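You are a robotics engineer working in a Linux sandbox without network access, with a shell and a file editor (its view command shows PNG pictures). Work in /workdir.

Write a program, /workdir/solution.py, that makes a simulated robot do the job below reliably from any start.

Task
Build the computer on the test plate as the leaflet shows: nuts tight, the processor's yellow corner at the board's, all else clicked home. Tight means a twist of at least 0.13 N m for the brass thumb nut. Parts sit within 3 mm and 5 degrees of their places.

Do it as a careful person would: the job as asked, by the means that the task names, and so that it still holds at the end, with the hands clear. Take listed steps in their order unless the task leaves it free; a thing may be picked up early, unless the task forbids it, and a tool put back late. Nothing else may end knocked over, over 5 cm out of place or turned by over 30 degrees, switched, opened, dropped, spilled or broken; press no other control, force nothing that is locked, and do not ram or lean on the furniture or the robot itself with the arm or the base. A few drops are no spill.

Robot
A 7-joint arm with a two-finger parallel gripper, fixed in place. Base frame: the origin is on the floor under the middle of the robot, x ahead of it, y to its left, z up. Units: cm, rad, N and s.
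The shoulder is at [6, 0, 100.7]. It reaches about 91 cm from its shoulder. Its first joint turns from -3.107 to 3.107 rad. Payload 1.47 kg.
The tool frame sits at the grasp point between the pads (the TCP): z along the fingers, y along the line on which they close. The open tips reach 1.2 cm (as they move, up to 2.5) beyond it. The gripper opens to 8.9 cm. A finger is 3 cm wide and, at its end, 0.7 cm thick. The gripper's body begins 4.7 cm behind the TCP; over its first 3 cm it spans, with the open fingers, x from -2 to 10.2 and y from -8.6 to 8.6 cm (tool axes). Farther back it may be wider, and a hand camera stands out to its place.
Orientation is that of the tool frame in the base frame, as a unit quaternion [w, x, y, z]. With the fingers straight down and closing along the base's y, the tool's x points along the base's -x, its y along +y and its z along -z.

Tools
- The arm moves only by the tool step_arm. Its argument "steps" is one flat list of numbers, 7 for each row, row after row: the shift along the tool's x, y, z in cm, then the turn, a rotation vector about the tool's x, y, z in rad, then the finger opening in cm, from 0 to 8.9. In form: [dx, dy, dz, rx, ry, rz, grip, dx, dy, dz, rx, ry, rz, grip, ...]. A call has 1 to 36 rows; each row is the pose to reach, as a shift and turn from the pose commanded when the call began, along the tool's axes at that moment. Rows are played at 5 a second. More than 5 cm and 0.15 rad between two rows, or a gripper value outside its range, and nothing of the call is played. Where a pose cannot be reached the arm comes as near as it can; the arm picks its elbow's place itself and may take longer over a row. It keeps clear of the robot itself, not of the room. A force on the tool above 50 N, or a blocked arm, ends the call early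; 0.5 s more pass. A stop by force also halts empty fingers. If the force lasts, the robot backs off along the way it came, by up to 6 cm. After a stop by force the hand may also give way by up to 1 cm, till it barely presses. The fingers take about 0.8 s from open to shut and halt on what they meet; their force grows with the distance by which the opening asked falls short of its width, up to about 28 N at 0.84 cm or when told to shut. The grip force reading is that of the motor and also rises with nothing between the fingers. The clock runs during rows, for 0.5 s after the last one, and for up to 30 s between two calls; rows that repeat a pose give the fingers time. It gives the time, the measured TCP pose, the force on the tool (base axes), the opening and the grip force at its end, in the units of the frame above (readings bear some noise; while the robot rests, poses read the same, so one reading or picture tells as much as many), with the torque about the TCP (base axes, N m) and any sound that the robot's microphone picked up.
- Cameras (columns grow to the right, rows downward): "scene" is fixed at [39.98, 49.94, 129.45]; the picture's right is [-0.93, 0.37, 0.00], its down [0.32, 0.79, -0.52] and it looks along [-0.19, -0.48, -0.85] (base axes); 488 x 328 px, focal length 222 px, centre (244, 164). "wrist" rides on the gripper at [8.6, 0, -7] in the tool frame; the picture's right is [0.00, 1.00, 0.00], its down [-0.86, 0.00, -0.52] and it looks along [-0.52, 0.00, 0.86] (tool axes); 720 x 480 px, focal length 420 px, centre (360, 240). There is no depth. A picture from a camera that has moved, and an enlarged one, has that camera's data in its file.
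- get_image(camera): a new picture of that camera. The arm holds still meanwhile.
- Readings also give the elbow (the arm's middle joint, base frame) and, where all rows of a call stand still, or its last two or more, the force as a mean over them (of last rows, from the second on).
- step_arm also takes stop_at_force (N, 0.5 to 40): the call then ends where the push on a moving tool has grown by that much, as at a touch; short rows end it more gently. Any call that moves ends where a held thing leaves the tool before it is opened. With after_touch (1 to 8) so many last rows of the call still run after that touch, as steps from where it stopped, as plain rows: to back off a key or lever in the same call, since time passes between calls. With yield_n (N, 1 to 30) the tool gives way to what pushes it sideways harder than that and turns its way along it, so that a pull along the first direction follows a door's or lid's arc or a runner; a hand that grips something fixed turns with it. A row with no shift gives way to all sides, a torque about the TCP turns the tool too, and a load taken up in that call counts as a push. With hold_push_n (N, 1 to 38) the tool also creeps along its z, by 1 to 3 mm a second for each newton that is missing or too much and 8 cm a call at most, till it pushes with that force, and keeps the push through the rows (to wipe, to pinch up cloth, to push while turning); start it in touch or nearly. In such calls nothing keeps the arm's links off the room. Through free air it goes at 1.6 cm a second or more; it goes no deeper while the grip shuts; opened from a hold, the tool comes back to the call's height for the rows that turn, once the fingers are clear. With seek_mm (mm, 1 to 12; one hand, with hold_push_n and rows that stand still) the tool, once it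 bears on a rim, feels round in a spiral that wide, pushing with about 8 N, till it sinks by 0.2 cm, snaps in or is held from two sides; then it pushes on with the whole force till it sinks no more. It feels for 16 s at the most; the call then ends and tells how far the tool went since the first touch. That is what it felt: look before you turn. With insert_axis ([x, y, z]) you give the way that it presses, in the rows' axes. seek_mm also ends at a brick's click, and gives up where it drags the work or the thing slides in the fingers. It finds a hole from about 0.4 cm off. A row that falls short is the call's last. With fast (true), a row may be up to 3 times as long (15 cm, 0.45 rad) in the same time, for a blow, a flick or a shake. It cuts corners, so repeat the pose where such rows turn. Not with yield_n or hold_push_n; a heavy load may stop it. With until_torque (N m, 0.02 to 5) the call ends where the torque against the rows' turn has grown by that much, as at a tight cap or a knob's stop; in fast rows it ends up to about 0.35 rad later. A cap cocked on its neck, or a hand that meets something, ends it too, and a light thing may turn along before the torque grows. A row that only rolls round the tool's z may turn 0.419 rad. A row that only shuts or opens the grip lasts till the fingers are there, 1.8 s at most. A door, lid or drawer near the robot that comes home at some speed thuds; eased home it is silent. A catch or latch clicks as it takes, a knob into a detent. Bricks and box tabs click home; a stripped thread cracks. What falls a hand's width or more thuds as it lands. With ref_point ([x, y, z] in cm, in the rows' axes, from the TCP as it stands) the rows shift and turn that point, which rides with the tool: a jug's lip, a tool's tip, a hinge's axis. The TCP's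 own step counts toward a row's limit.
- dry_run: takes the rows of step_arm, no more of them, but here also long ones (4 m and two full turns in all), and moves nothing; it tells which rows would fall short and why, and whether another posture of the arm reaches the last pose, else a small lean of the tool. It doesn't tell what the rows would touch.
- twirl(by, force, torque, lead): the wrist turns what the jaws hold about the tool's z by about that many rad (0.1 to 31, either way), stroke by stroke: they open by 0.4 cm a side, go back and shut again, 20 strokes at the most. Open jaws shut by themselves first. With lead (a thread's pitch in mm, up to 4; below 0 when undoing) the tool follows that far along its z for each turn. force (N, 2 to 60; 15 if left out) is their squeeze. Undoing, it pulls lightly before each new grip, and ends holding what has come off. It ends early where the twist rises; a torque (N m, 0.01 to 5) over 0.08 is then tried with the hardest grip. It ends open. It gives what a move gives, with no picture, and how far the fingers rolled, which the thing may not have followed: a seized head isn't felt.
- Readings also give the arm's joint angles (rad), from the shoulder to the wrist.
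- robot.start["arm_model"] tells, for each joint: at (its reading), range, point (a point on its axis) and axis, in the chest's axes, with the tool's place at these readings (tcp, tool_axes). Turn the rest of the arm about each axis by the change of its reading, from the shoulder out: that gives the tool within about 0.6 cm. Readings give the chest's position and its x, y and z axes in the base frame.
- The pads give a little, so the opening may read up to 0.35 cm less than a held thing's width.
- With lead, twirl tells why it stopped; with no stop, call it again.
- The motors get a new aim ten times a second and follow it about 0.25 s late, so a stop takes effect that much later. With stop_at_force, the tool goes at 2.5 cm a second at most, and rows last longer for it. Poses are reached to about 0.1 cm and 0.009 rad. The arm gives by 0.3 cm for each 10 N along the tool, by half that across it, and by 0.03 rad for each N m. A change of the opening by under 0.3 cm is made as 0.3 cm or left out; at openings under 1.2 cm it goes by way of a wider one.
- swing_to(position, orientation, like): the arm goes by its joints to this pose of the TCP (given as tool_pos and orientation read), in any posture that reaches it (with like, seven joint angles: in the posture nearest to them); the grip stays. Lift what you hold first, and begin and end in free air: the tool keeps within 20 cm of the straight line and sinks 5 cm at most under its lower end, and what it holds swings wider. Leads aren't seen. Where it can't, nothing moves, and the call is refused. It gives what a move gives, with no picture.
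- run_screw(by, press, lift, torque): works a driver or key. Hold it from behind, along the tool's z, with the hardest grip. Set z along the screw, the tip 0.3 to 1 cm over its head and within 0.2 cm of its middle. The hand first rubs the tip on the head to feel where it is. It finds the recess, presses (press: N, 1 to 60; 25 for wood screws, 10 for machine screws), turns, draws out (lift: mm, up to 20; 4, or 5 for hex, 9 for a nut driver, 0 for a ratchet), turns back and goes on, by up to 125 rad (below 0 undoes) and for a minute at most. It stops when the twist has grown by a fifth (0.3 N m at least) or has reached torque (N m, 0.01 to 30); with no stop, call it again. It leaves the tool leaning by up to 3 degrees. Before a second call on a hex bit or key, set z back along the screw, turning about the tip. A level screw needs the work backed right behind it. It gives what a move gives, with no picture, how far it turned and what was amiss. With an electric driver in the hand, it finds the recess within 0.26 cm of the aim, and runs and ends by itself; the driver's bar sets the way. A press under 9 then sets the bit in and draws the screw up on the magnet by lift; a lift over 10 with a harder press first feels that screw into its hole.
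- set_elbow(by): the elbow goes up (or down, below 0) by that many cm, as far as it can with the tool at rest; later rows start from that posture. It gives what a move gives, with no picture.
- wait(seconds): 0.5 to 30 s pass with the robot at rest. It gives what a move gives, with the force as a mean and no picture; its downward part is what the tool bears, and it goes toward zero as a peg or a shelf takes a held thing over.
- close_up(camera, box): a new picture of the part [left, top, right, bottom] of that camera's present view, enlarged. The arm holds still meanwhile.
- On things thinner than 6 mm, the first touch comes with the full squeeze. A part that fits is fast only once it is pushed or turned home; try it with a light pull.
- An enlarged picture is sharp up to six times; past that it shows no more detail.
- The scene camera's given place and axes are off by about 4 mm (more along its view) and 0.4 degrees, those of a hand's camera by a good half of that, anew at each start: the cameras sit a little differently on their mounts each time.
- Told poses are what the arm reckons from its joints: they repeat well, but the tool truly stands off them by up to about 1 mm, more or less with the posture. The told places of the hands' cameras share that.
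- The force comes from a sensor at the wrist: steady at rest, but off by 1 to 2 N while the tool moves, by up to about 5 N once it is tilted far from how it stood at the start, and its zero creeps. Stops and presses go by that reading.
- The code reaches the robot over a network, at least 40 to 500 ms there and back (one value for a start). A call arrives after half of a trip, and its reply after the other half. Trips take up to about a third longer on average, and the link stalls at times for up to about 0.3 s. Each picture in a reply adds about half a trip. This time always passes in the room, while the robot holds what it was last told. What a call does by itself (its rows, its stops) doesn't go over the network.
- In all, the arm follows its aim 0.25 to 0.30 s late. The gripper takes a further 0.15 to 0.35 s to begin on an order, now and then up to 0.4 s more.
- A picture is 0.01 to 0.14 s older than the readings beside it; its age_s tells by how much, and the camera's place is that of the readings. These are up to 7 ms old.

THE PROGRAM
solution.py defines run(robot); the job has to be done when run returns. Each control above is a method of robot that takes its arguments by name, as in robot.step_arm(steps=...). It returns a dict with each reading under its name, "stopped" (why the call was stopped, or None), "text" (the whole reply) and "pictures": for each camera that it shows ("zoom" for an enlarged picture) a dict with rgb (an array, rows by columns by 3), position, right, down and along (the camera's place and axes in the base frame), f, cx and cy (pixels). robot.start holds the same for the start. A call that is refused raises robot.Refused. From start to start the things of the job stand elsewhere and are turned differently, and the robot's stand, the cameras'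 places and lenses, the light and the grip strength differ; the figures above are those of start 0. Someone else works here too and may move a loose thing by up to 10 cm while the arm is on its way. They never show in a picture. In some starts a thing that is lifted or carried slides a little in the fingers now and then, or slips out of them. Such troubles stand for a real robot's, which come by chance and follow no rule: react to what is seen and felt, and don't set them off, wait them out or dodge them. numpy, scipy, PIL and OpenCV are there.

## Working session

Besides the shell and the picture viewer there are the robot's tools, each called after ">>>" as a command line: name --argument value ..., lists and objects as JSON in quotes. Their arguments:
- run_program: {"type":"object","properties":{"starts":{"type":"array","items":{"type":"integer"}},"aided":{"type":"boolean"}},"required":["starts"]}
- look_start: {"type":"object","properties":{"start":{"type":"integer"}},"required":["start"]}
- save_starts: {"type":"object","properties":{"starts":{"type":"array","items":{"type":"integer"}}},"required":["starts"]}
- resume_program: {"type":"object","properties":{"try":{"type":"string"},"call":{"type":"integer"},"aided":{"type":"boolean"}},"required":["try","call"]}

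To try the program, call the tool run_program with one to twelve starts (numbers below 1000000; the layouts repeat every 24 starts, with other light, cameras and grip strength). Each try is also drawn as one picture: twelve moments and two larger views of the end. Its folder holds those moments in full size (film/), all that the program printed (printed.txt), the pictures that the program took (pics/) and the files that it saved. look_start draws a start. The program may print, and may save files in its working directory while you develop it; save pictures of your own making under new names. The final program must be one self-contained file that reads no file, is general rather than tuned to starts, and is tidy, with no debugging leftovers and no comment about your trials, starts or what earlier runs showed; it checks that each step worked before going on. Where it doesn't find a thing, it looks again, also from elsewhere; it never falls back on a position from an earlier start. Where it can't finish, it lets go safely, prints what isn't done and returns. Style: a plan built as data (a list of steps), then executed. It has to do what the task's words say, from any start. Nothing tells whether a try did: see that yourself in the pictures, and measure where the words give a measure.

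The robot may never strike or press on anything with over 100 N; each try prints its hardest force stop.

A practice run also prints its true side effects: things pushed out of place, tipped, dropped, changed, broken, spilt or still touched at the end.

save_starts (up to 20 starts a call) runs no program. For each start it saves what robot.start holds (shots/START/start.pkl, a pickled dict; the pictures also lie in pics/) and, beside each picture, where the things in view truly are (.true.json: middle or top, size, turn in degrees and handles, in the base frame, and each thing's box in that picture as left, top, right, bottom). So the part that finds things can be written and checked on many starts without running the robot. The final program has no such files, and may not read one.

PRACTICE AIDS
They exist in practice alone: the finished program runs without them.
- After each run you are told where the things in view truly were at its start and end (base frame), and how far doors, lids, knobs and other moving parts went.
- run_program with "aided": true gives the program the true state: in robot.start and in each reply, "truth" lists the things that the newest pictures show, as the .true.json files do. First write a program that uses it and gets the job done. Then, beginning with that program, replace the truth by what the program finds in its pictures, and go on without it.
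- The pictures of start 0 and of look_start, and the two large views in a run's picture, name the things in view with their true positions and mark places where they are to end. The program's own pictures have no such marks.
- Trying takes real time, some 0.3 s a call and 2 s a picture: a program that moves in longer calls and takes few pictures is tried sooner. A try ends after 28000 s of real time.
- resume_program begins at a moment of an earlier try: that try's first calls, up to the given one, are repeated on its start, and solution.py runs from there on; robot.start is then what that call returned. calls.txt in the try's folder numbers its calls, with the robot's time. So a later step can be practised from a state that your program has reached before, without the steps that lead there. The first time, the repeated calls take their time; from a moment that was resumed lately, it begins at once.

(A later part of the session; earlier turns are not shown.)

```bash
cd /workdir/dev; cat src/40_arm* src/50_planning*
```

```text
# ------------------------------------------------------------------ the arm

SHOULDER = np.array([6, 0, 100.7])
UPPER_ARM, FOREARM, REACH = 29.77, 35.96, 64.8
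WRIST, CRANK = 24.68, 7.6             # from the TCP back along the tool's axis, and from there aside to the wrist
GIVE_ALONG, GIVE_ACROSS = 0.03, 0.015  # cm for each newton


class Trouble(Exception):
    """Something did not go as planned."""


def hand(heading, tilt=0.0):
    """The fingers down and the camera toward the heading; then the fingers tilted that way."""
    return at(yaw=heading) @ spin(-Y * tilt) @ spin(X * np.pi)


def bearing(points):
    offsets = np.asarray(points) - SHOULDER
    return np.arctan2(offsets[..., 1], offsets[..., 0])


def stretch(tools):
    """How far the arm has to stretch for these tool poses."""
    axes = tools[..., :3, 2]
    wrists = tools[..., :3, 3] - WRIST * axes - SHOULDER
    along = (wrists * axes).sum(axis=-1)
    return np.hypot(np.linalg.norm(wrists - along[..., None] * axes, axis=-1) - CRANK, along)


def to_polar(tools):
    """Radius, bearing, height, lean (two components) and roll of tool poses, seen from the shoulder."""
    x, z, position = tools[..., :3, 0], tools[..., :3, 2], tools[..., :3, 3]
    turn = bearing(position)
    level_x = x + x[..., 2:] / (1 - z[..., 2:] + 1e-9) * (z - Z)
    lean, toward = np.arccos(np.clip(-z[..., 2], -1, 1)), np.arctan2(z[..., 1], z[..., 0]) - turn
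    return np.stack([np.linalg.norm((position - SHOULDER)[..., :2], axis=-1), turn, position[..., 2],
                     lean * np.sin(toward), -lean * np.cos(toward),
                     wrap(np.arctan2(level_x[..., 1], level_x[..., 0]) - turn)], axis=-1)


def from_polar(rows):
    radius, turn, height, lean_x, lean_y, roll = np.transpose(rows)
    tools = np.tile(np.eye(4), (len(rows), 1, 1))
    turns = [np.outer(turn, Z), np.outer(lean_x, X) + np.outer(lean_y, Y), np.outer(roll, Z), X * np.pi]
    first, second, third, last = (Rotation.from_rotvec(vectors).as_matrix() for vectors in turns)
    tools[:, :3, :3] = first @ second @ third @ last
    tools[:, :3, 3] = np.c_[SHOULDER[0] + radius * np.cos(turn), radius * np.sin(turn), height]
    return tools


def posture(tools):
    """Joint angles close to those that reach tool poses with the elbow straight over the arm."""
    _, turn, _, _, lean_y, roll = np.moveaxis(to_polar(tools), -1, 0)
    x, y, z = np.moveaxis(tools[..., :3, 3] - WRIST * tools[..., :3, 2] - SHOULDER, -1, 0)
    out, up = np.hypot(x, y) - CRANK * np.cos(lean_y), z + CRANK * np.sin(lean_y)
    bend = np.arccos(np.clip((out ** 2 + up ** 2 - UPPER_ARM ** 2 - FOREARM ** 2) / (2 * UPPER_ARM * FOREARM), -1, 1))
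    shoulder = np.arctan2(out, up) - np.arctan2(FOREARM * np.sin(bend), UPPER_ARM + FOREARM * np.cos(bend)) - 0.18
    elbow, heading = bend + 0.39, np.arctan2(y, x)
    return np.stack([heading, shoulder, 0 * x, elbow, 0 * x, np.pi - shoulder - elbow + lean_y, heading - turn - roll], axis=-1)


def swing_path(ends, shares):
    """The polar poses that the tool goes through when the joints turn evenly between two of them."""
    first, last = posture(from_polar(ends))
    turn, shoulder, _, elbow, _, wrist, _ = (first + shares[:, None] * (last - first)).T
    upper, lower, lean = shoulder + 0.18, shoulder + elbow - 0.21, shoulder + elbow + wrist - np.pi
    radius = UPPER_ARM * np.sin(upper) + FOREARM * np.sin(lower) + CRANK * np.cos(lean) - WRIST * np.sin(lean)
    rise = UPPER_ARM * np.cos(upper) + FOREARM * np.cos(lower) - CRANK * np.sin(lean) - WRIST * np.cos(lean)
    return np.c_[radius, turn, SHOULDER[2] + rise, 0 * turn, lean, np.interp(shares, (0, 1), ends[:, 5])]


def strain(tools):
    """How awkward these tool poses are for the arm; infinite where it cannot take them.

    With both the shoulder and the wrist straight it loses a freedom and does not hold still."""
    lean_x, lean_y, roll = np.moveaxis(to_polar(tools), -1, 0)[3:]
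    lean, reach = np.hypot(lean_x, lean_y), stretch(tools)
    bent = np.linalg.norm(posture(tools)[..., [1, 5]], axis=-1)
    cost = (0.15 * np.maximum(reach - 61, 0) ** 2 + 0.1 * np.maximum(26 - reach, 0) ** 2
            + 0.1 * roll ** 2 + 4 * lean ** 2 + 10 * lean_x ** 2 + 20 * np.maximum(0.3 - bent, 0))
    return np.where((19 < reach) & (reach < REACH) & (lean < 1.05) & (abs(roll) < 2.8 - 0.6 * lean) & (bent > 0.16),
                    cost, np.inf)


def pulled_in(tool):
    """The tool pose, moved toward the shoulder until it is in easy reach."""
    while stretch(tool) > REACH - 0.7:
        tool = pose(0.3 * unit((SHOULDER - tool[:3, 3]) * (1, 1, 0))) @ tool
    return tool


class Arm:
    """The robot's controls, in terms of tool poses."""

    def __init__(self, robot):
        self.robot, self.snaps = robot, 0
        self.read(robot.start, np.eye(4))
        self.grip = min(self.gap, 8.9)

    def read(self, reply, aim):
        """Takes the readings, and the pose commanded as far as they bear it out."""
        self.pose = pose(reply["tool_pos"], Rotation.from_quat(np.roll(reply["orientation"], -1)).as_matrix())
        self.gap, self.joints, self.stopped = reply["finger_gap"], reply["joint angles"], reply.get("stopped")
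        self.force = np.array(reply.get("mean force", reply["ft_force"]))
        self.torque = np.array(reply["wrist_torque"])
        self.snaps += sum(line.count("snap") + line.count("click")
                          for line in reply.get("text", "").splitlines() if line.startswith("heard"))
        distance, angle = apart(aim, self.pose)
        self.aim = aim if distance < 0.15 and angle < 0.012 and not self.stopped else self.pose

    @property
    def askew(self):
        """Whether the elbow or the wrist has drifted out of the arm's upright plane."""
        return abs(self.joints[2]) > 0.6 or abs(self.joints[4]) > 1

    @property
    def polar(self):
        row = to_polar(self.aim)
        row[5] = wrap(row[5] + self.joints[6]) - self.joints[6]
        return row

    def play(self, tools, **options):
        """Goes through these tool poses, one a row, unless something stops the arm."""
        for first in range(0, len(tools), 30):
            rows = tools[first:first + 30]
            steps = [np.r_[shift[:3, 3], turn_of(shift), self.grip] for shift in inverse(self.aim) @ rows]
            try:
                self.read(self.robot.step_arm(steps=np.ravel(steps).tolist(), **options), rows[-1])
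            except self.robot.Refused as refusal:
                raise Trouble(f"a move was refused: {refusal}") from refusal
            if not self.stopped and apart(self.pose, rows[-1])[0] > 1.5:
                self.stopped = "it fell short"
            if self.stopped:
                return

    def must_arrive(self):
        if self.stopped:
            raise Trouble(f"the arm was stopped on its way: {self.stopped}")

    def follow(self, path, pace):
        """Moves along rows of polar coordinates, at so many cm a row, easing in and out."""
        tools = from_polar(path)
        lengths = [max(distance / pace, angle / min(0.13, pace / 25))
                   for distance, angle in map(apart, tools[:-1], tools[1:])]
        progress = np.cumsum([0, *lengths])
        if progress[-1] > 0.01:
            speeds = np.ones(int(progress[-1]) + 3)
            speeds[[0, -1]], speeds[[1, -2]] = 0.3, 0.7
            marks = np.cumsum(speeds) / speeds.sum() * progress[-1]
            self.play(from_polar(np.transpose([np.interp(marks, progress, column) for column in path.T])))
            self.must_arrive()

    def swing(self, tool):
        """Goes to a pose by the joints, which brings the elbow back over the arm; tells whether it could."""
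        try:
            self.read(self.robot.swing_to(
                position=tool[:3, 3].tolist(), like=posture(tool).tolist(),
                orientation=np.roll(Rotation.from_matrix(tool[:3, :3]).as_quat(), 1).tolist()), tool)
        except self.robot.Refused:
            trace('REFUSED')
            return False
        self.must_arrive()
        return True

    def line(self, goal, pace):
        """Poses on the straight way to a pose near by."""
        distance, angle = apart(self.aim, goal)
        start, turn = self.aim, turn_of(goal @ inverse(self.aim))
        return [pose(share * (goal - start)[:3, 3]) @ turned(start, share * turn, start[:3, 3])
                for share in [*spaced(max(distance / pace, angle / 0.08), 1)[1:], 1]]

    def glide(self, goal, pace=1.0):
        self.play(self.line(goal, pace))
        self.must_arrive()

    def probe(self, shift, force, pace=0.15):
        """Moves by this shift at the most; tells whether a push of this force stopped it."""
        self.play(self.line(pose(shift) @ self.aim, pace), stop_at_force=force)
        return bool(self.stopped)

    def rest(self, rows=2, **options):
        self.play([self.aim] * rows, **options)

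        if opening != self.grip:
            self.grip = opening
            self.rest()

# ------------------------------------------------------------------ planning

MAP_ORIGIN, MAP_CELLS, MAP_SCALE = np.array([-10, -100]), (2000, 1300), 10
TILTS = np.radians([0, 4, 8, 12, 16, 20, 25, 30, 35, 40, 45, 50, 55, -5, -10, -20, -30, -35, -40])
POLAR_SCALE, SWING = (1, 55, 1, 20, 20, 12), 10  # cm for each polar unit; the length from which the arm swings
HANDLING = 5  # the cost of putting a part down once more to grasp it anew

# The tool's pose in the part's frame, the part's width there, the opening to come with,
# how far down the part the fingers reach, and a cost.
Grasp = namedtuple("Grasp", "frame width opened depth cost")
# A grasp, the part's poses before and after, whether that is its goal, and how far it can be turned there.
Move = namedtuple("Move", "grasp source target final stroke")


def cells(points):
    """Columns and rows of these points in the maps of the bench."""
    return np.clip(np.rint((points[..., :2] - MAP_ORIGIN) * MAP_SCALE), 0, np.subtract(MAP_CELLS[::-1], 1)).astype(np.int32)


def read_map(layer, points):
    index = cells(np.asarray(points))
    return layer[index[..., 1], index[..., 0]]


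def widened(layer, margin):
    size = 2 * round(margin * MAP_SCALE) + 1
    return cv2.dilate(layer, cv2.getStructuringElement(cv2.MORPH_ELLIPSE, (size, size)))


def skin(low, high, spacing):
    """A grid of points over the faces of a block."""
    shares = np.array(list(product(*(spaced(length, spacing) for length in np.subtract(high, low)))))
    return low + shares[(shares % 1 == 0).any(axis=1)] * np.subtract(high, low)


@lru_cache(None)
def hand_points(gap, opened):
    """Points on the fingertips, and on the rest of the hand, in the tool's frame."""
    blocks = finger_blocks(gap, opened)
    body = [((-2, -8.6, -7.7), (2, 8.6, -4.7)), ((2, -5, -10), (10.2, 5, -4.7)), ((-4.5, -4.5, -20), (4.5, 4.5, -9))]
    return (np.vstack([skin(*block, 0.3 if k < 2 else 0.7) for k, block in enumerate(blocks[:4])]),
            np.vstack([skin(*block, 1.3 if k < 6 else 3) for k, block in enumerate(blocks[4:] + body)]))


def lowest_point(tool, gap):
    """The middle of the fingertips' lowest edge or face, from the TCP, in the base's axes."""
    side = -np.sign(tool[2, 0]) * min(1, abs(tool[2, 0]) / 0.15)
    point = tool[:3, :3] @ (PAD * side, 0, tip_reach(gap))
    return point - Z * PAD * abs(tool[2, 0]) * (1 - abs(side))


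class Terrain:
    """How high things stand on the bench: those of the job, and whatever else is there."""

    def __init__(self, things, level, clutter):
        known = np.full(MAP_CELLS, level, np.float32)
        solids = [place(thing.pose, solid) for thing in things for solid in thing.shape.solids]
        for solid in sorted(solids, key=lambda points: points[:, 2].max()):
            cv2.fillConvexPoly(known, cv2.convexHull(cells(solid)), float(solid[:, 2].max()))
        self.fine, self.fat, self.clutter = widened(known, 0.1), widened(known, 0.6), level + clutter
        self.level, self.cruise = level, np.maximum(np.maximum(self.fat, level + 2), widened(self.clutter, 0.6))
        self.wide = cv2.dilate(self.cruise, np.ones((4 * MAP_SCALE, 4 * MAP_SCALE), np.uint8))

    @staticmethod
    def clearance(layer, tools, points):
        moved = points @ tools[:, :3, :3].transpose(0, 2, 1) + tools[:, None, :3, 3]
        return (moved[..., 2] - read_map(layer, moved)).min(axis=1)

    def cost(self, tools, gap, opened):
        """How awkward and how cramped these poses are, as ends of a move straight down."""
        cost = np.maximum(strain(tools), strain(pose(2 * Z) @ tools))
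        usable = np.isfinite(cost)
        tips, body = hand_points(gap, opened)
        tools = tools[usable]
        tight, roomy, body_room = (self.clearance(layer, tools, points) for layer, points in
                                   [(self.fine, tips), (self.fat, tips), (self.fat, body)])
        unknown = np.minimum(self.clearance(self.clutter, tools, tips), self.clearance(self.clutter, tools, body) - 1.5)
        cost[usable] += np.where((tight < -0.03) | (body_room < 0.2), np.inf,
                                 20 * np.clip(0.1 - roomy, 0, 0.1) + 2 * np.maximum(1.5 - body_room, 0) ** 2
                                 + 5 * np.maximum(-0.03 - unknown, 0))
        return cost

    def best(self, tools, gap, preference=0):
        """The least costly of these tool poses."""
        cost = self.cost(np.array(tools), gap, gap) + preference
        if not np.isfinite(cost.min()):
            raise Trouble("there is no way to bring the hand there")
        return tools[cost.argmin()]

    def route(self, start, goal, points, least, swung):
        """A way between two polar poses for these points of the hand: up and in, across, out and down."""
        options = []
        for height, radius, upright in product((0, 7, 8.5, 10, 12, 15, 19, 24, 30), (np.inf, 66, 58, 50, 42), (1, 0.4, 0)):
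            def leaving(end):
                top = max(end[2], self.level + max(height, least))
                return [end, np.r_[end[:2], end[2] + upright * (top - end[2]), end[3:]],
                        np.r_[min(end[0], radius), end[1], top, 0 if swung else end[3], end[4:]]]

            stations = np.array(leaving(start) + leaving(goal)[::-1])
            options.append((stations, np.linalg.norm(np.diff(stations, axis=0) * POLAR_SCALE, axis=1)))
        best = (np.inf, None)
        for stations, lengths in sorted(options, key=lambda option: option[1].sum()):
            if lengths.sum() >= best[0]:
                break
            legs = [a + spaced(length + 0.01, 1.5)[:, None] * (b - a) for a, b, length in zip(stations, stations[1:], lengths)]
            across = swing_path(stations[2:4], spaced(lengths[2] + 0.01, 1.5)) if swung else legs[2]
            way, cost = [np.vstack(legs[:2]), across, np.vstack(legs[3:])], lengths.sum()
            for rows, layer in zip(way, (self.cruise, self.wide if swung else self.cruise, self.cruise)):
                tools = from_polar(rows)
                cost += (3 * (np.maximum(2.5 - self.clearance(layer, tools, points), 0) ** 2).sum()
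                         + 100 * np.maximum(stretch(tools) - REACH + 0.2, 0).sum() + 20 * np.isinf(strain(tools)).sum())
            best = min(best, (cost, way), key=lambda option: option[0])
        return best[1]


@lru_cache(None)
def grasps_of(shape):
    """Every way to pinch one of the shape's holds from above, with the fingers tilted or not."""
    pad = np.array([(x, 0, -z) for x in np.linspace(-PAD, PAD, 30) for z in np.linspace(0, 2, 21)])
    cores, grasps = np.array(shape.cores), []
    approaches = [(hold, up) for hold in shape.holds for up in hold.sides]
    for (hold, up), side, tilt, lift in product(approaches, (1, -1), TILTS, (0, 0.15, 0.4)):
        closing, block = side * np.eye(3)[hold.axis], corners(hold.low, hold.high)
        top, width = (block @ up).max(), np.ptp(block @ closing)
        depth = min(np.ptp(block @ up), 2) - lift
        if closing @ up or depth < 0.25 or (lift > 0.2 and depth < 0.7):
            continue
        forward = np.cross(up, closing)
        frame = pose(axes=np.array([forward, closing, -up]).T) @ spin(Y * tilt)
        points = place(frame, pad + Z * tip_reach(width))
        lowest = (points @ up).min()
        contact = points[points @ up <= lowest + depth].mean(axis=0)
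        for shift in hold.shifts:
            offset = block.mean(axis=0) + shift * forward - contact
            grasp = pose(offset + up * (top - depth - lowest - offset @ up)) @ frame
            opened = max(width + 1, 1.8)
            fingers = place(grasp, hand_points(width + 0.05, opened)[0])[:, None, None]
            if not (np.sign(fingers - cores).sum(axis=2) == 0).all(axis=-1).any():
                grasps.append(Grasp(grasp, width, opened, depth, hold.cost + 3 * lift / depth + 0.3 * abs(shift)))
    return grasps


def grasp_costs(shape, frames, terrain):
    """The cost of each of the shape's grasps (columns) with the part at each of these poses (rows)."""
    return np.transpose([terrain.cost(np.array(frames) @ grasp.frame, grasp.width, grasp.opened) + grasp.cost / 2
                         for grasp in grasps_of(shape)])


def strokes(table):
    """From the costs of grasps all round a nut: the cost and the angle of the best clockwise stroke from each."""
    worst = np.maximum.accumulate([np.roll(table, steps, axis=0) for steps in range(ROUND - 3)])
    costs = worst[1:] + 24 / np.arange(1, len(worst))[:, None, None]
    return costs.min(axis=0), (costs.argmin(axis=0) + 1) * 2 * np.pi / ROUND


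def plan_move(part, goal, stops, terrain, failed):
    """The first move of the cheapest way to bring a part to its goal, by way of stops if need be.

    Stops come as (pose, cost). Grasps like those that have failed are shunned."""
    frames = np.array([part.shape.variants(frame) for frame, _ in [(part.pose, 0), (goal, 0), *stops]])
    eased = np.concatenate([frames[:1], pose(0.15 * Z) @ frames[1:]])
    table = grasp_costs(part.shape, eased.reshape(-1, 4, 4), terrain).reshape(*frames.shape[:2], -1)
    grasps = np.array([grasp.frame for grasp in grasps_of(part.shape)])
    table[1] += 14 * (1 - grasps[:, 2, 2] ** 2)
    table[2:] += np.reshape([cost for _, cost in stops], (-1, 1, 1))
    for grasp in failed:
        table += 0.5 * ((grasps[:, :3, :3] * grasp.frame[:3, :3]).sum(axis=(1, 2)) > 2.99)
    angles = np.zeros(table.shape)
    if part.shape is NUT:
        table[1], angles[1] = strokes(np.where(grasps[:, 2, 2] < -np.cos(0.6), table[1], np.inf))
    costs = table.min(axis=1)
    moves = (costs[:, None] + costs).min(axis=2) + HANDLING
    ahead = np.where(np.arange(len(frames)) == 1, 0, np.inf)
    for _ in range(3):
        ahead = np.minimum(ahead, (moves + ahead).min(axis=1))
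    there = 1 + (moves[0] + ahead)[1:].argmin()
    if not np.isfinite(moves[0, there] + ahead[there]):
        raise Trouble(f"there is no way to bring the {part.name} to its place")
    choice = (costs[0] + costs[there]).argmin()
    trace('plan', part.name, 'to', there - 1, 'cost', costs[0, choice], costs[there, choice], 'ahead', ahead[there], 'direct', moves[0, 1] - HANDLING)
    source, target = table[[0, there], :, choice].argmin(axis=1)
    return Move(grasps_of(part.shape)[choice], frames[0, source], frames[there, target], there == 1,
                angles[there, target, choice])
```

```bash
cd /workdir/dev; cat src/10_geometry* src/20_shapes*
```

```text
"""Builds the computer on the test plate, in the order of the leaflet.

Things are found by fitting the outlines of their models to wrist pictures. Grasps and
put-downs are chosen against a height map of the bench. Each part is lined up with its
seat in one picture of both, pushed home, and checked by sound, touch and sight.
Lengths are in cm, angles in rad; a pose is a 4 x 4 matrix.
"""
from collections import namedtuple
from functools import lru_cache
from itertools import cycle, product

import cv2
import numpy as np
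from scipy.spatial.transform import Rotation

# ------------------------------------------------------------------ geometry

X, Y, Z = np.eye(3)


def pose(position=(0, 0, 0), axes=np.eye(3)):
    matrix = np.eye(4)
    matrix[:3, :3], matrix[:3, 3] = axes, position
    return matrix


def spin(vector):
    """The pose that turns by a rotation vector."""
    return pose(axes=cv2.Rodrigues(np.asarray(vector, float))[0])


def at(x=0.0, y=0.0, z=0.0, yaw=0.0):
    return pose((x, y, z)) @ spin(Z * yaw)


def inverse(frame):
    return pose(-frame[:3, 3] @ frame[:3, :3], frame[:3, :3].T)


def place(frame, points):
    return np.asarray(points) @ frame[:3, :3].T + frame[:3, 3]


def turned(frame, vector, pivot):
    """The frame turned about a point, by a rotation vector in the base's axes."""
    return pose(pivot) @ spin(vector) @ pose(-np.asarray(pivot)) @ frame


def turn_of(frame):
    return Rotation.from_matrix(frame[:3, :3]).as_rotvec()


def apart(a, b):
    """Distance and angle between two poses."""
    return np.linalg.norm(a[:3, 3] - b[:3, 3]), np.linalg.norm(turn_of(inverse(a) @ b))


def unit(vectors):
    return vectors / (np.linalg.norm(vectors, axis=-1, keepdims=True) + 1e-12)


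def wrap(angle):
    return (angle + np.pi) % (2 * np.pi) - np.pi


def corners(low, high):
    return np.array(list(product(*zip(low, high))), float)


def spaced(length, spacing):
    """Fractions from 0 to 1 that divide a length into steps no longer than the spacing."""
    return np.linspace(0, 1, int(np.ceil(abs(length) / spacing - 1e-9)) + 1)


# ------------------------------------------------------------------ models of the things

# A cue says how the inside of an outline differs from the outside, as weights of the
# channels of a view: lightness, redness, greenness, yellowness and lack of colour.
LIGHT, RED, GREEN, YELLOW, GREY = np.eye(5)
DARK, PURPLE, BLUE = -LIGHT, -GREEN, -YELLOW
NOT_BLUE, NOT_GREEN, NOT_RED = YELLOW, -GREEN, -RED

# The patch of colour by which a thing is first noticed, and how strong that colour is at least.
Mark = namedtuple("Mark", "cue centre width area least", defaults=[-np.inf])
# A block of a part that the fingers may pinch across one axis, where along it, and from which sides.
Hold = namedtuple("Hold", "axis low high shifts cost sides", defaults=[(0,), 0.0, (Z,)])


class Shape:
    """Edge points for the camera, and solids for the hand to keep clear of."""

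    def __init__(self, spacing, mark, holds=(), symmetry=1, rests=(Z,), feel=None):
        self.spacing, self.mark, self.holds = spacing, mark, holds
        self.symmetry = symmetry  # how many turns about z leave it the same
        self.rests = rests        # its directions that can point up when it lies still, the usual one first
        self.feel = feel          # a point on its top that a fingertip can touch or press
        self.edges = np.zeros((0, 21))
        self.solids = []  # the corners of its blocks and drums
        self.cores = []   # the limits of blocks just inside those

    def edge(self, start, end, face_a, face_b, inward, cue, rounding=0.0, count=None):
        """An edge is seen as an outline where just one of its two faces is in view."""
        count = count or max(2, round(np.linalg.norm(end - start) / self.spacing))
        rows = [np.r_[start + (end - start) * share, unit(end - start), face_a, face_b, inward, cue, rounding]
                for share in 0.1 + 0.8 * (np.arange(count) + 0.5) / count]
        self.edges = np.vstack([self.edges, rows])

    def face(self, cue, points, normal=Z, count=None):
        points = np.array(points, float)
        for start, end in zip(points, np.roll(points, -1, axis=0)):
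            inward = unit(np.cross(normal, end - start))
            inward *= np.sign(inward @ (points.mean(axis=0) - start))
            self.edge(start, end, normal, np.zeros(3), inward, cue, count=count)

    def patch(self, cue, x, y, z, length, width, normal=Z):
        signs = [(-1, -1), (1, -1), (1, 1), (-1, 1)]
        self.face(cue, [(x + i * length / 2, y + j * width / 2, z) for i, j in signs], normal)

    def disc(self, cue, x, y, z, radius, count=12, normal=Z):
        ring = np.arange(count) * 2 * np.pi / count
        outer = radius / np.cos(np.pi / count)
        self.face(cue, [(x + outer * np.cos(a), y + outer * np.sin(a), z) for a in ring], normal, count=1)

    def box(self, cue, x, y, z, length, width, rounding=0.0):
        """A block around (x, y) between the two heights z; without a cue it is only solid."""
        limits = np.array([(x - length / 2, y - width / 2, z[0]), (x + length / 2, y + width / 2, z[1])])
        self.solids.append(corners(*limits))
        self.cores.append(limits + [[0.03 + rounding], [-0.03 - rounding]])
        if cue is None:
            return
        for along, i, j in product(range(3), (0, 1), (0, 1)):
            first, second = (along + 1) % 3, (along + 2) % 3
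            start, end = limits.copy()
            start[first] = end[first] = limits[i, first]
            start[second] = end[second] = limits[j, second]
            face_a, face_b = np.eye(3)[first] * (2 * i - 1), np.eye(3)[second] * (2 * j - 1)
            self.edge(start, end, face_a, face_b, -face_a - face_b, cue, rounding)

    def drum(self, cue, x, y, z, radius, count=16):
        half = np.pi / count
        ring = [np.array([np.cos(a), np.sin(a), 0]) for a in np.arange(2 * count + 1) * half]
        self.solids.append(np.array([(x, y, height) + radius * out for out in ring[::2] for height in z]))
        self.cores.append(np.array([(x - 0.69 * radius, y - 0.69 * radius, z[0] + 0.03),
                                    (x + 0.69 * radius, y + 0.69 * radius, z[1] - 0.03)]))
        if cue is None:
            return
        for before, out, after in zip(ring[::2], ring[1::2], ring[2::2]):
            foot, head = [(x, y, height) + radius * out for height in z]
            self.edge(foot, head, before, after, -out, cue)
            for rim, cap in ((foot, -Z), (head, Z)):
                along = 0.01 * np.cross(Z, out)
                self.edge(rim - along, rim + along, out, cap, -out - cap, cue, count=1)

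    def include(self, other, frame):
        edges = other.edges.copy()
        edges[:, :15] = (edges[:, :15].reshape(-1, 5, 3) @ frame[:3, :3].T).reshape(-1, 15)
        edges[:, :3] += frame[:3, 3]
        self.edges = np.vstack([self.edges, edges])
        self.cores += [np.sort(place(frame, core), axis=0) for core in other.cores]

    @property
    def outline(self):
        return np.vstack(self.solids)

    @property
    def hulls(self):
        return [(solid.min(axis=0), solid.max(axis=0)) for solid in self.solids]

    @property
    def radius(self):
        return np.linalg.norm(self.outline - self.mark.centre, axis=1).max()

    def variants(self, frame):
        """All poses that look the same as this one."""
        return [frame @ at(yaw=2 * np.pi * k / self.symmetry) for k in range(self.symmetry)]

    def resting(self, up):
        """The pose in which it lies on z = 0 with this direction of its own pointing up."""
        turn = spin(unit(np.cross(up, Z) + 1e-6 * X) * np.arccos(up @ Z))
        return at(z=-place(turn, self.outline)[:, 2].min()) @ turn


STUDS = [(9.5, 8.5), (-9.5, 8.5), (9.5, -8.5), (-9.5, -8.5)]
PLATE_TOP, STUD_TOP, BOARD_LEVEL, HOLDER_TOP, REST_LEVEL = 0.8, 3.0, 2.16, 0.8, 2.66
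ROUND = 24


def plate_shape():
    shape = Shape(1.2, Mark(YELLOW, (0, 9.4, PLATE_TOP), 1.6, 19, 0.45), feel=(0, 0, PLATE_TOP))
    shape.box(NOT_BLUE, 0, 0, (0, PLATE_TOP), 23, 21, rounding=0.1)
    for _ in range(3):
        shape.patch(YELLOW, 0, 9.4, PLATE_TOP, 12, 1.6)
    for x, y in STUDS:
        shape.drum(YELLOW, x, y, (PLATE_TOP, 2.0), 0.42, count=8)
        shape.drum(YELLOW, x, y, (2.0, STUD_TOP - 0.1), 0.2, count=8)
    return shape


def board_shape():
    """Its origin lies in the middle of its upper face."""
    holds = [Hold(1, (-2, -7.19, 0.04), (2, -3.91, 0.62))]
    shape = Shape(0.9, Mark(GREEN, (0, 0, 0), 16, 330), holds)
    shape.box(GREEN, 0, 0, (-0.16, 0), 21, 19)
    for x, y in STUDS:
        shape.disc(LIGHT, x, y, 0, 0.56, count=16)
    capacitors = ([(x, 6.3) for x in range(-2, 4)] + [(-5, 3.4 + 0.9 * k) for k in range(4)]
                  + [(-9.2, -2 + 1.2 * k) for k in range(4)])
    for x, y in capacitors:
        shape.drum(None, x, y, (0, 0.57), 0.3)
        shape.disc(LIGHT, x, y, 0.57, 0.29, count=6)
    shape.box(None, 0.5, 2, (0, 0.5), 4.4, 4.4)
    shape.patch(NOT_GREEN, 0.5, 2, 0.48, 4.4, 4.4)
    shape.face(RED, [(-2.5, -1, 0), (-1.25, -1, 0), (-2.5, 0.25, 0)])
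    for y in (-4.3, -6.8):
        shape.box(BLUE, 0, y, (0, 0.62), 14, 0.78, rounding=0.08)
        for x in (-7.17, 7.17):
            shape.box(None, x, y, (0, 1.17), 0.41, 0.67)
            shape.patch(LIGHT, x, y, 1.17, 0.41, 0.67)
    shape.box(NOT_GREEN, -7.2, 1.2, (0, 0.72), 0.67, 8.94, rounding=0.08)
    shape.box(BLUE, -4.4, -1.7, (0, 1.56), 2.2, 2.2)
    shape.drum(NOT_GREEN, 6, -1.3, (0, 0.52), 1.19)
    for x in (-3.05, 4.05):
        shape.drum(NOT_GREEN, x, 2, (0, 0.77), 0.39, count=8)
        shape.drum(None, x, 2, (0.77, 1.74), 0.16)
    for x, width, top in [(-3.1, 1.7, 2.67), (-1, 1.7, 2.97), (1.1, 1.7, 2.67), (3.1, 1.4, 1.57)]:
        shape.box(None, x, 8.3, (0, top), width, 2.4)
        shape.patch(LIGHT, x, 8.3, top, width, 2.4)
    shape.box(NOT_GREEN + LIGHT, 9.2, 1.5, (0, 1.1), 1.3, 5.4, rounding=0.05)
    shape.box(None, 6.2, 4.8, (0, 1.26), 1.53, 0.79)
    shape.patch(LIGHT, 6.2, 4.8, 1.26, 1.53, 0.79)
    return shape


def nut_shape():
    holds = [Hold(1, (-0.3, -0.93, 0.75), (0.3, 0.93, 2.08)),
             Hold(1, (-0.83, -0.93, 1.18), (0.83, 0.93, 2.08), shifts=(0, -0.55, 0.55), sides=(X,)),
             Hold(1, (-0.3, -0.93, 1.18), (0.3, 0.93, 2.0), sides=(-Z,))]
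    shape = Shape(0.3, Mark(YELLOW, (0, 0, 1.6), 1.8, 3.2, 0.25), holds, symmetry=ROUND, rests=(Z, X, -Z))
    shape.drum(NOT_BLUE, 0, 0, (0, 1.18), 0.63)
    shape.drum(NOT_BLUE, 0, 0, (1.18, 2.08), 0.91)
    shape.disc(RED + YELLOW + LIGHT / 2, 0, 0, 2.08, 0.9, count=24)
    shape.disc(DARK, 0, 0, 0, 0.19, count=24, normal=-Z)
    return shape


def processor_shape():
    holds = [Hold(axis, (-1.63, -1.63, 0.15), (1.63, 1.63, 0.43)) for axis in (0, 1)]
    shape = Shape(0.35, Mark(LIGHT, (0, 0, 0.43), 3.2, 10.5), holds, feel=(0, 0, 0.43))
    shape.box(GREEN, 0, 0, (0, 0.15), 3.75, 3.75)
    shape.box(None, 0, 0, (0.15, 0.43), 3.25, 3.25)
    shape.patch(LIGHT, 0, 0, 0.41, 3.25, 3.25)
    shape.face(YELLOW, [(-1.55, -1.55, 0.43), (-0.65, -1.55, 0.43), (-1.55, -0.65, 0.43)], count=7)
    return shape


def cell_shape():
    holds = [Hold(1, (-0.3, -1, 0), (0.3, 1, 0.32), sides=(Z, -Z))]
    shape = Shape(0.3, Mark(LIGHT, (0, 0, 0.16), 2, 3.1), holds, symmetry=ROUND, rests=(Z, -Z), feel=(0, 0, 0.32))
    shape.drum(None, 0, 0, (0, 0.32), 1.0)
    shape.disc(LIGHT, 0, 0, 0.31, 0.99, count=36)
    shape.disc(LIGHT, 0, 0, 0.01, 0.99, count=36, normal=-Z)
    return shape


def plus_shape():
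    shape = Shape(0.1, Mark(DARK, (0, 0, 0), 0.65, 0.1), symmetry=4)
    shape.box(None, 0, 0, (-0.1, -0.01), 0.65, 0.65)
    shape.patch(DARK, 0, 0, 0, 0.65, 0.09)
    shape.patch(DARK, 0, 0, 0, 0.09, 0.65)
    return shape


def sink_shape():
    holds = [Hold(axis, (-2.8, -2.8, 1.4), (2.8, 2.8, 3.0), cost=cost) for axis, cost in ((1, 0), (0, 1))]
    shape = Shape(0.45, Mark(NOT_BLUE, (0, 0, 2.6), 5.6, 38), holds, symmetry=2, feel=(0, 0, 3))
    shape.box(None, 0, 0, (0, 2.55), 5.2, 5.2)
    shape.box(GREY + DARK / 2, 0, 0, (2.55, 3.0), 5.6, 5.6, rounding=0.05)
    for y in (-2.55, 2.55):
        shape.edge(np.array([-2.5, y, 3]), np.array([2.5, y, 3]), Z, 0 * Z, -Y * np.sign(y), LIGHT)
    for x in (-3.5, 3.5):
        shape.box(GREY + DARK / 2, x, 0, (0, 0.39), 1.6, 1.4, rounding=0.03)
    return shape


def fan_shape():
    holds = [Hold(1, (-2.5, -2.5, 0.5), (2.5, 2.5, 1.5))]
    shape = Shape(0.5, Mark(LIGHT, (0, 0, 1.4), 1.7, 2.3), holds, symmetry=4, feel=(0, 0, 1.5))
    shape.box(GREY + DARK / 2, 0, 0, (0, 1.5), 5, 5, rounding=0.05)
    shape.disc(LIGHT, 0, 0, 1.49, 0.84, count=30)
    return shape


def memory_shape():
    holds = [Hold(1, (-1.5, -0.3, 1.6), (1.5, 0.3, 3.2), shifts=(0, -2, 2))]
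    shape = Shape(0.6, Mark(RED, (0, 0, 2.4), 1.0, 16, 0.2), holds, rests=(Z, Y, -Y), feel=(0, 0, 3.2))
    shape.box(None, 0, 0, (0, 3.1), 13.3, 0.13)
    shape.box(RED, 0, 0, (0.75, 3.2), 12.7, 0.6, rounding=0.05)
    shape.face(NOT_RED, [(-5.6, -0.3, 1.3), (-0.7, -0.3, 1.3), (-0.7, -0.3, 2.6), (-5.6, -0.3, 2.6)], -Y)
    for x in (-6.35, 6.35):
        shape.edge(np.array([x, -0.25, 3.18]), np.array([x, 0.25, 3.18]), Z, 0 * X, -X * np.sign(x), RED, count=4)
    return shape


def dongle_shape():
    holds = [Hold(axis, (-0.85, -0.45, 2.5), (0.85, 0.45, 4.2), cost=cost, sides=(Z, X, Y))
             for axis, cost in ((1, 0), (0, 0.5))]
    shape = Shape(0.2, Mark(PURPLE, (0, 0, 2.9), 1.4, 3.2), holds, rests=(Z, X, Y), feel=(0, 0, 4.2))
    shape.box(PURPLE, 0, 0, (1.2, 4.2), 1.7, 0.9, rounding=0.2)
    shape.spacing = 0.6
    shape.box(GREY + LIGHT, 0, 0, (0, 1.2), 1.2, 0.45)
    return shape


def module_shape():
    holds = [Hold(0, (-0.59, -1.5, 1.9), (0.59, 1.5, 3.6)),
             Hold(1, (-0.59, -2.3, 2.2), (0.59, 2.3, 3.6), shifts=(0, -0.4, 0.4), cost=0.5, sides=(X, Z)),
             Hold(1, (-0.6, -2.62, 0.92), (0.6, 2.62, 1.59), cost=1, sides=(X, Z, -Z)),
             Hold(2, (-0.46, -1.5, 0), (0.46, 1.5, 3.6), cost=1, sides=(X,))]
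    shape = Shape(0.35, Mark(YELLOW, (0, 0, 2.6), 2, 9.5, 0.45), holds, symmetry=2, rests=(X, Z, -Z), feel=(0, 0, 3.6))
    shape.box(LIGHT, 0, 0, (0, 0.92), 0.93, 5.0, rounding=0.03)
    shape.box(LIGHT, 0, 0, (0.92, 1.59), 1.2, 5.24, rounding=0.05)
    shape.box(YELLOW, 0, 0, (1.59, 3.6), 1.18, 4.6, rounding=0.05)
    for x in (-0.59, 0.59):
        shape.edge(np.array([x, -2.3, 1.6]), np.array([x, 2.3, 1.6]), X * np.sign(x), 0 * X, Z, YELLOW)
    return shape


def card_shape():
    """Its circuit board lies in the plane x = 0, with its own heat sink on the +x side."""
    holds = [Hold(0, (-0.08, -1.4, 3.7), (0.92, 1.4, 5.4), shifts=(0, -1.4, 1.4))]
    shape = Shape(0.5, Mark(BLUE, (0, 0, 3.3), 5, 40), holds, rests=(Z, X, -X), feel=(0, 0, 5.8))
    shape.box(None, 0, 0, (0, 0.65), 0.16, 8.3)
    shape.box(BLUE, 0, 0, (0.65, 5.8), 0.16, 10)
    shape.box(DARK, 0.5, 0, (1.9, 5.4), 0.84, 6)
    shape.box(None, 0.41, 4.4, (1.9, 5.5), 0.67, 1.2)
    shape.face(LIGHT, [(0.08, 3.8, 5.5), (0.75, 3.8, 5.5), (0.75, 5, 5.5), (0.08, 5, 5.5)], count=4)
    return shape


PLATE, BOARD, NUT = plate_shape(), board_shape(), nut_shape()
PROCESSOR, CELL, PLUS, SINK, FAN = processor_shape(), cell_shape(), plus_shape(), sink_shape(), fan_shape()
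MEMORY, DONGLE, MODULE, CARD = memory_shape(), dongle_shape(), module_shape(), card_shape()

# The pockets of the parts holder, whose origin is in the middle of its upper face.
POCKETS = {
    "processor": (PROCESSOR, at(7.8, -5.5, 1)),
    "coin cell": (CELL, at(7.8, 0.5, 1)),
    "first memory module": (MEMORY, at(-3.2, -6.2)),
    "second memory module": (MEMORY, at(-3.2, -2.2)),
    "dongle": (DONGLE, at(7.8, 6.2)),
    "graphics card": (CARD, at(-3.2, 6.2, 0, -np.pi / 2)),
}


def holder_shape(stocked):
    shape = Shape(0.8, Mark(RED, (-3.2, -2.2, 2.4), 1.0, 16, 0.2))
    shape.box(NOT_BLUE, 0, 0, (-HOLDER_TOP, 0), 22, 17, rounding=0.05)
    for y, post in ((-6.2, 6.77), (-2.2, 6.77), (6.2, 5.16)):
        shape.box(None, -3.2, y, (0, 0.62), 2 * post, 0.7)
        for x in (-post, post):
            shape.box(None, x - 3.2, y, (0, 1.75), 0.65, 0.75)
    shape.box(None, -3.2, 1.8, (0, 0.5), 5.6, 1.55)
    shape.box(None, 7.8, 6.2, (0, 0.7), 1.8, 1.05)
    shape.box(None, 7.8, -5.5, (0, 1), 2.4, 2.4)
    shape.drum(None, 7.8, 0.5, (0, 1), 0.6)
    for part, frame in POCKETS.values() if stocked else ():
        shape.include(part, frame)
    return shape


HOLDER, STOCKED_HOLDER = holder_shape(False), holder_shape(True)


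class Thing:
    """A thing of the job. It moves along with its host: the thing it sits on, or the arm."""

    def __init__(self, name, shape, frame, host=None):
        self.name, self.shape, self.host = name, shape, host
        self.pose = frame

    @property
    def pose(self):
        return self.host.pose @ self.offset if self.host else self.offset

    @pose.setter
    def pose(self, frame):
        self.offset = inverse(self.host.pose) @ frame if self.host else frame

    @property
    def centre(self):
        return place(self.pose, self.shape.mark.centre)

    def put_on(self, host):
        frame, self.host = self.pose, host
        self.pose = frame
```

```bash
cd /workdir/dev; cat src/60_bench*
```

```text
# ------------------------------------------------------------------ the bench

# Camera stations for a look over the whole bench: bearing in degrees, height, tilt of the hand.
SURVEY = ([(turn, 129, 0.71) for turn in (58, 34, 10, -14, -38)] + [(turn, 117, 0.35) for turn in (-30, -7, 16, 39)])
LOOSE_PARTS = {**{f"{which} nut": NUT for which in ("first", "second", "third", "fourth")},
               "heat sink": SINK, "fan": FAN, "power module": MODULE}
KNOWN = (0.15, 0.15, 0.05, 0.002, 0.002, 0.01)  # doubt about a thing that has been seen from close by
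SEEN, SURE = 0.42, 0.6  # the quality of fit at which a thing counts as seen, and as surely seen


class Bench:
    """What is known of the things on the bench, and the moves and looks that rest on it."""

    def __init__(self, arm):
        self.arm, self.things, self.mount = arm, {}, np.eye(4)
        self.fallen = {}  # for each thing that has been lost track of, poses in which it may be
        self.shifts = cycle([(0, 0, 0), (11, 0, -0.15), (-11, 0, -0.08)])
        self.level = 74.0  # a bench's usual height, until it has been touched
        self.clutter = np.zeros(MAP_CELLS, np.float32)  # the height of what is not part of the job
        self.ground = np.ones(MAP_CELLS, bool)          # where a small part could lie

    def terrain(self, left_out=None):
        standing = [thing for thing in self.others(left_out) if thing.host is not self.arm]
        return Terrain(standing, self.level, self.clutter)

    def held(self):
        return [thing for thing in self.things.values() if thing.host is self.arm]

    def travel(self, tool, grip=None):
        """Moves the hand, with what it holds, through free air."""
        arm = self.arm
        tips, body = hand_points(round(arm.gap, 1), round(max(arm.gap, grip or 0), 1))
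        load = [place(thing.offset, skin(solid.min(axis=0), solid.max(axis=0), 1.5))
                for thing in self.held() for solid in thing.shape.solids[:4]]
        start, goal, askew, pace = arm.polar, to_polar(tool), arm.askew, 2 if load else 3.5
        swung = askew or np.linalg.norm(((goal - start) * POLAR_SCALE)[[0, 1, 5]]) > SWING
        up, across, down = self.terrain().route(start, goal, np.vstack([tips[::7], body[::2], *load]), 19 * askew, swung)
        arm.grip = arm.grip if grip is None else grip
        if swung:
            arm.follow(up, pace)
            swung = (askew or not arm.askew) and arm.swing(from_polar(across)[-1])
            arm.follow(down if swung else np.vstack([across, down]), pace)
        else:
            arm.follow(np.vstack([up, across, down]), pace)
        arm.rest(1)
        if np.linalg.norm(arm.pose[:3, 3] - tool[:3, 3]) > 1:
            raise Trouble("the arm did not get to where it was sent")

    def view(self):
        arm = self.arm
        return View(arm.robot.get_image(camera="wrist")["pictures"]["wrist"], arm.pose[:3, 3], arm.gap, self.mount)

    def look_at(self, point, distance=22, roll=0.0, slant=0.0):
        """Takes a picture of a point from above or at a slant, where the shut fingers do not hide it."""
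        tools, preference = [], []
        for tilt, extra in product((0, 0.15, 0.35, 0.55, 0.75, 0.9), np.arange(-6, 7) * 0.4):
            frame = hand(bearing(point) + roll + extra, tilt)
            tools.append(pose(point - place(frame @ CAMERA, distance * unit(Z - 0.15 * Y))) @ frame)
            preference.append(3 * extra ** 2 + 25 * (tilt + slant - 0.55) ** 2)
        self.travel(self.terrain().best(tools, 0, preference), grip=0)
        return self.view()

    def look_round(self, point, distance):
        return [self.look_at(point, distance, roll, slant) for roll, slant in ((-1.05, 0.5), (0, -0.35), (1.05, 0.5))]

    def survey(self):
        """Pictures of the whole bench; each time from slightly different places."""
        views, shift = [], next(self.shifts)
        for turn, height, tilt in np.add(SURVEY, shift):
            frame = hand(np.radians(turn), tilt)
            station = SHOULDER * (1, 1, 0) + place(at(yaw=np.radians(turn)), (42, 0, height))
            self.travel(pose(station - place(frame, CAMERA[:3, 3])) @ frame, grip=0)
            views.append(self.view())
        return views

    def come_over(self, point, height, frames=None):
        """Brings the tips of the shut fingers to this height over a point."""
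        frames = frames or [hand(heading, tilt) for heading in np.arange(16) * np.pi / 8 for tilt in TILTS[:11]]
        tools = [pose(point + 0.3 * Z - lowest_point(frame, 0)) @ frame for frame in frames]
        tool = pose((height - 0.3) * Z) @ (self.terrain().best(tools, 0) if len(tools) > 1 else tools[0])
        self.travel(pulled_in(pose(1.5 * Z) @ tool), grip=0)
        self.arm.glide(tool)

    def feel(self, point, doubt, frames=None):
        """Touches a point from above; gives by how much it lies higher than was thought."""
        self.come_over(point, doubt, frames)
        if not self.arm.probe(-2 * doubt * Z, 2.5, pace=0.12):
            raise Trouble("the fingers touched nothing")
        self.arm.rest()
        error = self.arm.pose[2, 3] + lowest_point(self.arm.pose, 0)[2] - point[2]
        self.arm.glide(pose(Z) @ self.arm.aim)
        trace('feel', error)
        return error

    def explore(self):
        """Finds everything, the bench's height, and how the camera truly sits on the hand."""
        views = self.survey()
        for name, shape in (("parts holder", STOCKED_HOLDER), ("test plate", PLATE), ("motherboard", BOARD)):
            views += self.pick_out({name: shape}, views)
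        holder, plate, board = self.things.values()
        for name, (shape, pocket) in POCKETS.items():
            self.things[name] = Thing(name, shape, holder.pose @ pocket, holder)
        self.map_clutter(views)
        rise = self.feel(place(plate.pose, PLATE.feel), 2) + plate.pose[2, 3] - self.level
        self.level += rise
        for thing, height in ((holder, HOLDER_TOP), (plate, 0), (board, REST_LEVEL)):
            thing.pose = pose(Z * (self.level + height - thing.pose[2, 3])) @ thing.pose
        near = [self.look_at(place(holder.pose, (5, -3, 0)), distance, roll)
                for distance, roll in ((24, -2.4), (30, -1.4), (20, 0), (30, 1.4), (24, 2.4))]
        for reach in (0.6, 0.3):
            fit([holder], near, [LYING], reach, calibrate=True)
        trace('mount', self.mount[:3, 3], turn_of(self.mount) * 1000, 'level', self.level)
        fit([plate, board], views, [LYING, LYING], 0.5)
        holder.shape = HOLDER
        self.pick_out(LOOSE_PARTS, views + near)
        self.map_clutter(views)
        show('survey', views[1], list(self.things.values()))
        show('near', views[6], [])

    def map_clutter(self, views):
        """Whatever hides the bench's own colour, and is no thing of the job, stands in the way."""
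        plate, size = self.things["test plate"], MAP_CELLS[::-1]
        around = place(plate.pose, [(x, y, 0) for x in range(-13, 14) for y in (-12, 12)])
        samples = [view.values(view.project(around)[0], 1.4) for view in views]
        colour = np.median(np.vstack([values[clear > 0] for values, clear in samples]), axis=0)
        square = np.array([(x, y, self.level) for x in (30, 70) for y in (-20, 20)])
        bare, shown, pale, open_to_view = np.zeros((4, *MAP_CELLS), bool)
        for view in views:
            free, layer = np.ones_like(view.clear), np.float32(view.channels(1.4))
            for thing in self.things.values():
                for solid in thing.shape.solids:
                    outline = cv2.convexHull(view.project(place(thing.pose, solid))[0].astype(np.int32))
                    cv2.fillConvexPoly(free, outline, 0)
            free = view.clear * cv2.erode(free, np.ones((9, 9), np.uint8))
            alike = np.linalg.norm((layer - colour)[..., 1:4], axis=2) < 0.45 * np.linalg.norm(colour[1:4])
            warp = cv2.getPerspectiveTransform(np.float32(view.project(square)[0]), np.float32(cells(square)))
            for total, mask in ((bare, free * alike), (shown, view.clear), (open_to_view, free),
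                                (pale, free * (layer[..., 0] > colour[0] + 0.08))):
                total |= cv2.warpPerspective(mask, warp, size, flags=cv2.INTER_NEAREST) > 0
        other = cv2.morphologyEx(np.uint8(open_to_view & ~bare), cv2.MORPH_OPEN, np.ones((8, 8), np.uint8))
        large = cv2.morphologyEx(other | ~shown, cv2.MORPH_OPEN, np.ones((75, 75), np.uint8))
        tall = large & (cv2.blur(np.float32(pale | ~shown), (80, 80)) > 0.4)
        cv2.circle(tall, cells(SHOULDER).tolist(), 62 * MAP_SCALE, 0, -1)
        self.ground = large == 0
        self.clutter = np.maximum(np.float32(3.5) * other, 4 / MAP_SCALE * cv2.distanceTransform(tall, cv2.DIST_L2, 3))
        board = self.things["motherboard"]
        cv2.fillConvexPoly(self.clutter, cv2.convexHull(cells(place(board.pose, corners((-6, -6, 0), (6, 6, 0))))), 2.5)

    def supports(self, point):
        """The heights of what a small part might lie on at this point."""
        heights = [self.level] if read_map(self.ground, point + corners((-3, -3, 0), (3, 3, 0))).any() else []
        for name in ("parts holder", "test plate", "motherboard"):
            slab = self.things[name].shape.solids[0]
            inside = (slab.max(axis=0) - abs(place(inverse(self.things[name].pose), point)))[:2].min()
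            if inside > -2:
                heights = (heights if inside < 3 else []) + [place(self.things[name].pose, slab)[:, 2].max()]
        return heights

    def pick_out(self, wanted, views):
        """Finds the wanted things in the views, or in further ones, which it gives."""
        further = []
        for shape in dict.fromkeys(wanted.values()):
            names = [name for name in wanted if wanted[name] is shape]
            for attempt in range(3):
                hits = self.candidates(shape, shape.rests if attempt else shape.rests[:1], views + further)
                for quality, thing in distinct(hits)[:len(names) + 2]:
                    if names and quality < SURE:
                        further.append(self.look_at(thing.centre, 22 + shape.radius, 0.5 * attempt))
                        quality = self.refit(thing, further[-1:], 1)
                    trace('candidate', names[:1], quality, thing.pose)
                    if names and quality > (SEEN + SURE) / 2:
                        thing.name = names.pop(0)
                        self.things[thing.name] = thing
                if not names:
                    break
                further += self.survey()
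            else:
                raise Trouble(f"the {names[0]} was not found")
        return further

    def others(self, thing=None):
        return [other for other in self.things.values() if other is not thing and other.name not in self.fallen]

    def candidates(self, shape, rests, views, supports=None):
        """Where the views may show this shape, apart from the things already known."""
        known = self.others()
        height = {PLATE: 0, STOCKED_HOLDER: 0, BOARD: REST_LEVEL - 0.16}.get(shape)
        levels = (supports or self.supports) if height is None else lambda _: [self.level + height]
        return [(quality, thing) for up in rests
                for quality, thing in detect(shape, up, views, self.level + (height or 0), levels, known, self.doubt(shape))
                if quality > SEEN - 0.2 and is_new(thing, known)]

    def hypotheses(self, shape, views, hints, middle, reach):
        """Poses around a point that a lost thing may have: near the hints, or lying any way up on anything."""
        terrain = self.terrain()

        def supports(point):
            heights = self.supports(point)
            top = max(read_map(terrain.fine, point), read_map(terrain.clutter, point))
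            if top < self.level + 3.2 and all(abs(top - height) > 0.3 for height in heights):
                heights.append(top)
            return heights if np.linalg.norm((point - middle)[:2]) < reach else []

        hinted = [Thing("", shape, frame) for frame in hints]
        hits = [(track(thing, views, 1.2, 0.3, LYING, self.others()) + 0.02, thing) for thing in hinted]
        return self.possible(hits + self.candidates(shape, shape.rests, views, supports))

    def possible(self, hits):
        """The hits, best first, that are neither sunk into something nor things already known."""
        heights, known = self.terrain().fine, self.others()
        return [(quality, thing) for quality, thing in best_first(hits)
                if place(thing.pose, thing.shape.outline)[:, 2].min() > self.level - 0.35
                and thing.centre[2] > read_map(heights, thing.centre) - 1 and is_new(thing, known)]

    def scrutinise(self, shape, views, hints, middle):
        """The pose, level or leaning, that fits close views of a lost thing best: (quality, thing)."""
        hits = self.hypotheses(shape, views, hints, middle, shape.radius + 1)[:5]
        for _, level in hits[:]:
            raised, leaning = Thing("", shape, level.pose), Thing("", shape, tumble(shape, level.pose, views))
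            hits += [(refine(raised, views, FREE_HEIGHT, self.others()) - 0.02, raised),
                     (refine(leaning, views, LEANING, self.others()) - 0.06, leaning)]
        trace('scrutinised', [(round(float(q), 2), brief(t.pose)) for q, t in self.possible(hits)[:3]])
        return self.possible(hits)[:1]

    def search_for(self, thing):
        """Finds a thing that has fallen or been moved: around where it was, then all over the bench."""
        shape, hints, found = thing.shape, self.fallen[thing.name], []
        middle = np.r_[thing.centre[:2], read_map(self.terrain().fine, thing.centre) + 0.5]
        for distance in (24, 42, None, None):
            views = self.look_round(middle, distance + shape.radius) if distance else self.survey()
            for _, guess in distinct(self.hypotheses(shape, views, hints, middle, distance or np.inf))[:2]:
                views = self.look_round(guess.centre, 18 + shape.radius)
                for quality, best in self.scrutinise(shape, views, [guess.pose], guess.centre):
                    stayed = any(apart(best.pose, frame)[0] < 0.8 for frame in hints)
                    if shape is CELL and not stayed and shows_plus(best, views) != (best.pose[2, 2] > 0):
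                        best.pose = turned(best.pose, best.pose[:3, 0] * np.pi, best.centre)
                    found = best_first(found + [(quality + 0.1 * stayed, best)])
                    show('found', views[1], [best], self.others())
                if found and found[0][0] > SURE:
                    return found[0][1].pose
        if not found or found[0][0] < (SEEN + SURE) / 2:
            raise Trouble(f"the {thing.name} was not found")
        return found[0][1].pose

    @staticmethod
    def doubt(shape):
        return LEANING if shape is MODULE else LYING

    def refit(self, thing, views, span, doubt=None):
        swing = np.pi if thing.shape is PROCESSOR else span / max(thing.shape.radius, 4)
        quality = track(thing, views, span, swing, doubt or self.doubt(thing.shape), self.others(thing))
        trace('refit', thing.name, quality)
        show('refit', views[-1], [thing], self.others(thing))
        return quality

    def confirm(self, thing, view):
        """Refines a thing's pose if the view shows it about where it was thought to be."""
        before = thing.pose
        share = fit([thing], [view], [KNOWN], 0.3, self.others(thing))[0]
        trace('confirm', thing.name, share, (thing.pose - before)[:3, 3])
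        show('confirm', view, [thing], self.others(thing))
        if share < 0.5:
            thing.pose = before
        return share >= 0.5

    def find(self, thing):
        """Looks at a thing where it was last seen, and searches for it if it is not there."""
        if thing.name not in self.fallen:
            before, middle = thing.pose, place(thing.pose, thing.shape.outline.mean(axis=0))
            distance = 18 + thing.shape.radius
            views = self.look_round(middle, distance + 2) if thing.shape is MODULE else [self.look_at(middle, distance)]
            if self.refit(thing, views, 1.2) > SURE:
                return
            thing.pose, self.fallen[thing.name] = before, [before]
        trace('LOST', thing.name)
        thing.pose = self.search_for(thing)
        del self.fallen[thing.name]
        show('FOUND', self.view(), [thing], self.others(thing))

    def free_spots(self, near):
        """Two places in easy reach with bare bench around them."""
        terrain = self.terrain()
        free = self.ground & (self.clutter == 0) & (terrain.fat < self.level + 0.05)
        room = cv2.distanceTransform(np.uint8(free), cv2.DIST_L2, 3) / MAP_SCALE
        points = np.array([(x, y, self.level) for x in range(20, 80, 2) for y in range(-60, 60, 2)])
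        merit = (np.minimum(read_map(room, points), 7) - 0.12 * abs(np.linalg.norm(points[:, :2], axis=1) - 52)
                 - 0.03 * np.linalg.norm(points - near, axis=1) - 100 * (read_map(room, points) < 3.6))
        first = points[merit.argmax()]
        merit[np.linalg.norm(points - first, axis=1) < 10] -= 100
        return [spot for spot in (first, points[merit.argmax()]) if read_map(room, spot) >= 3.6]
```

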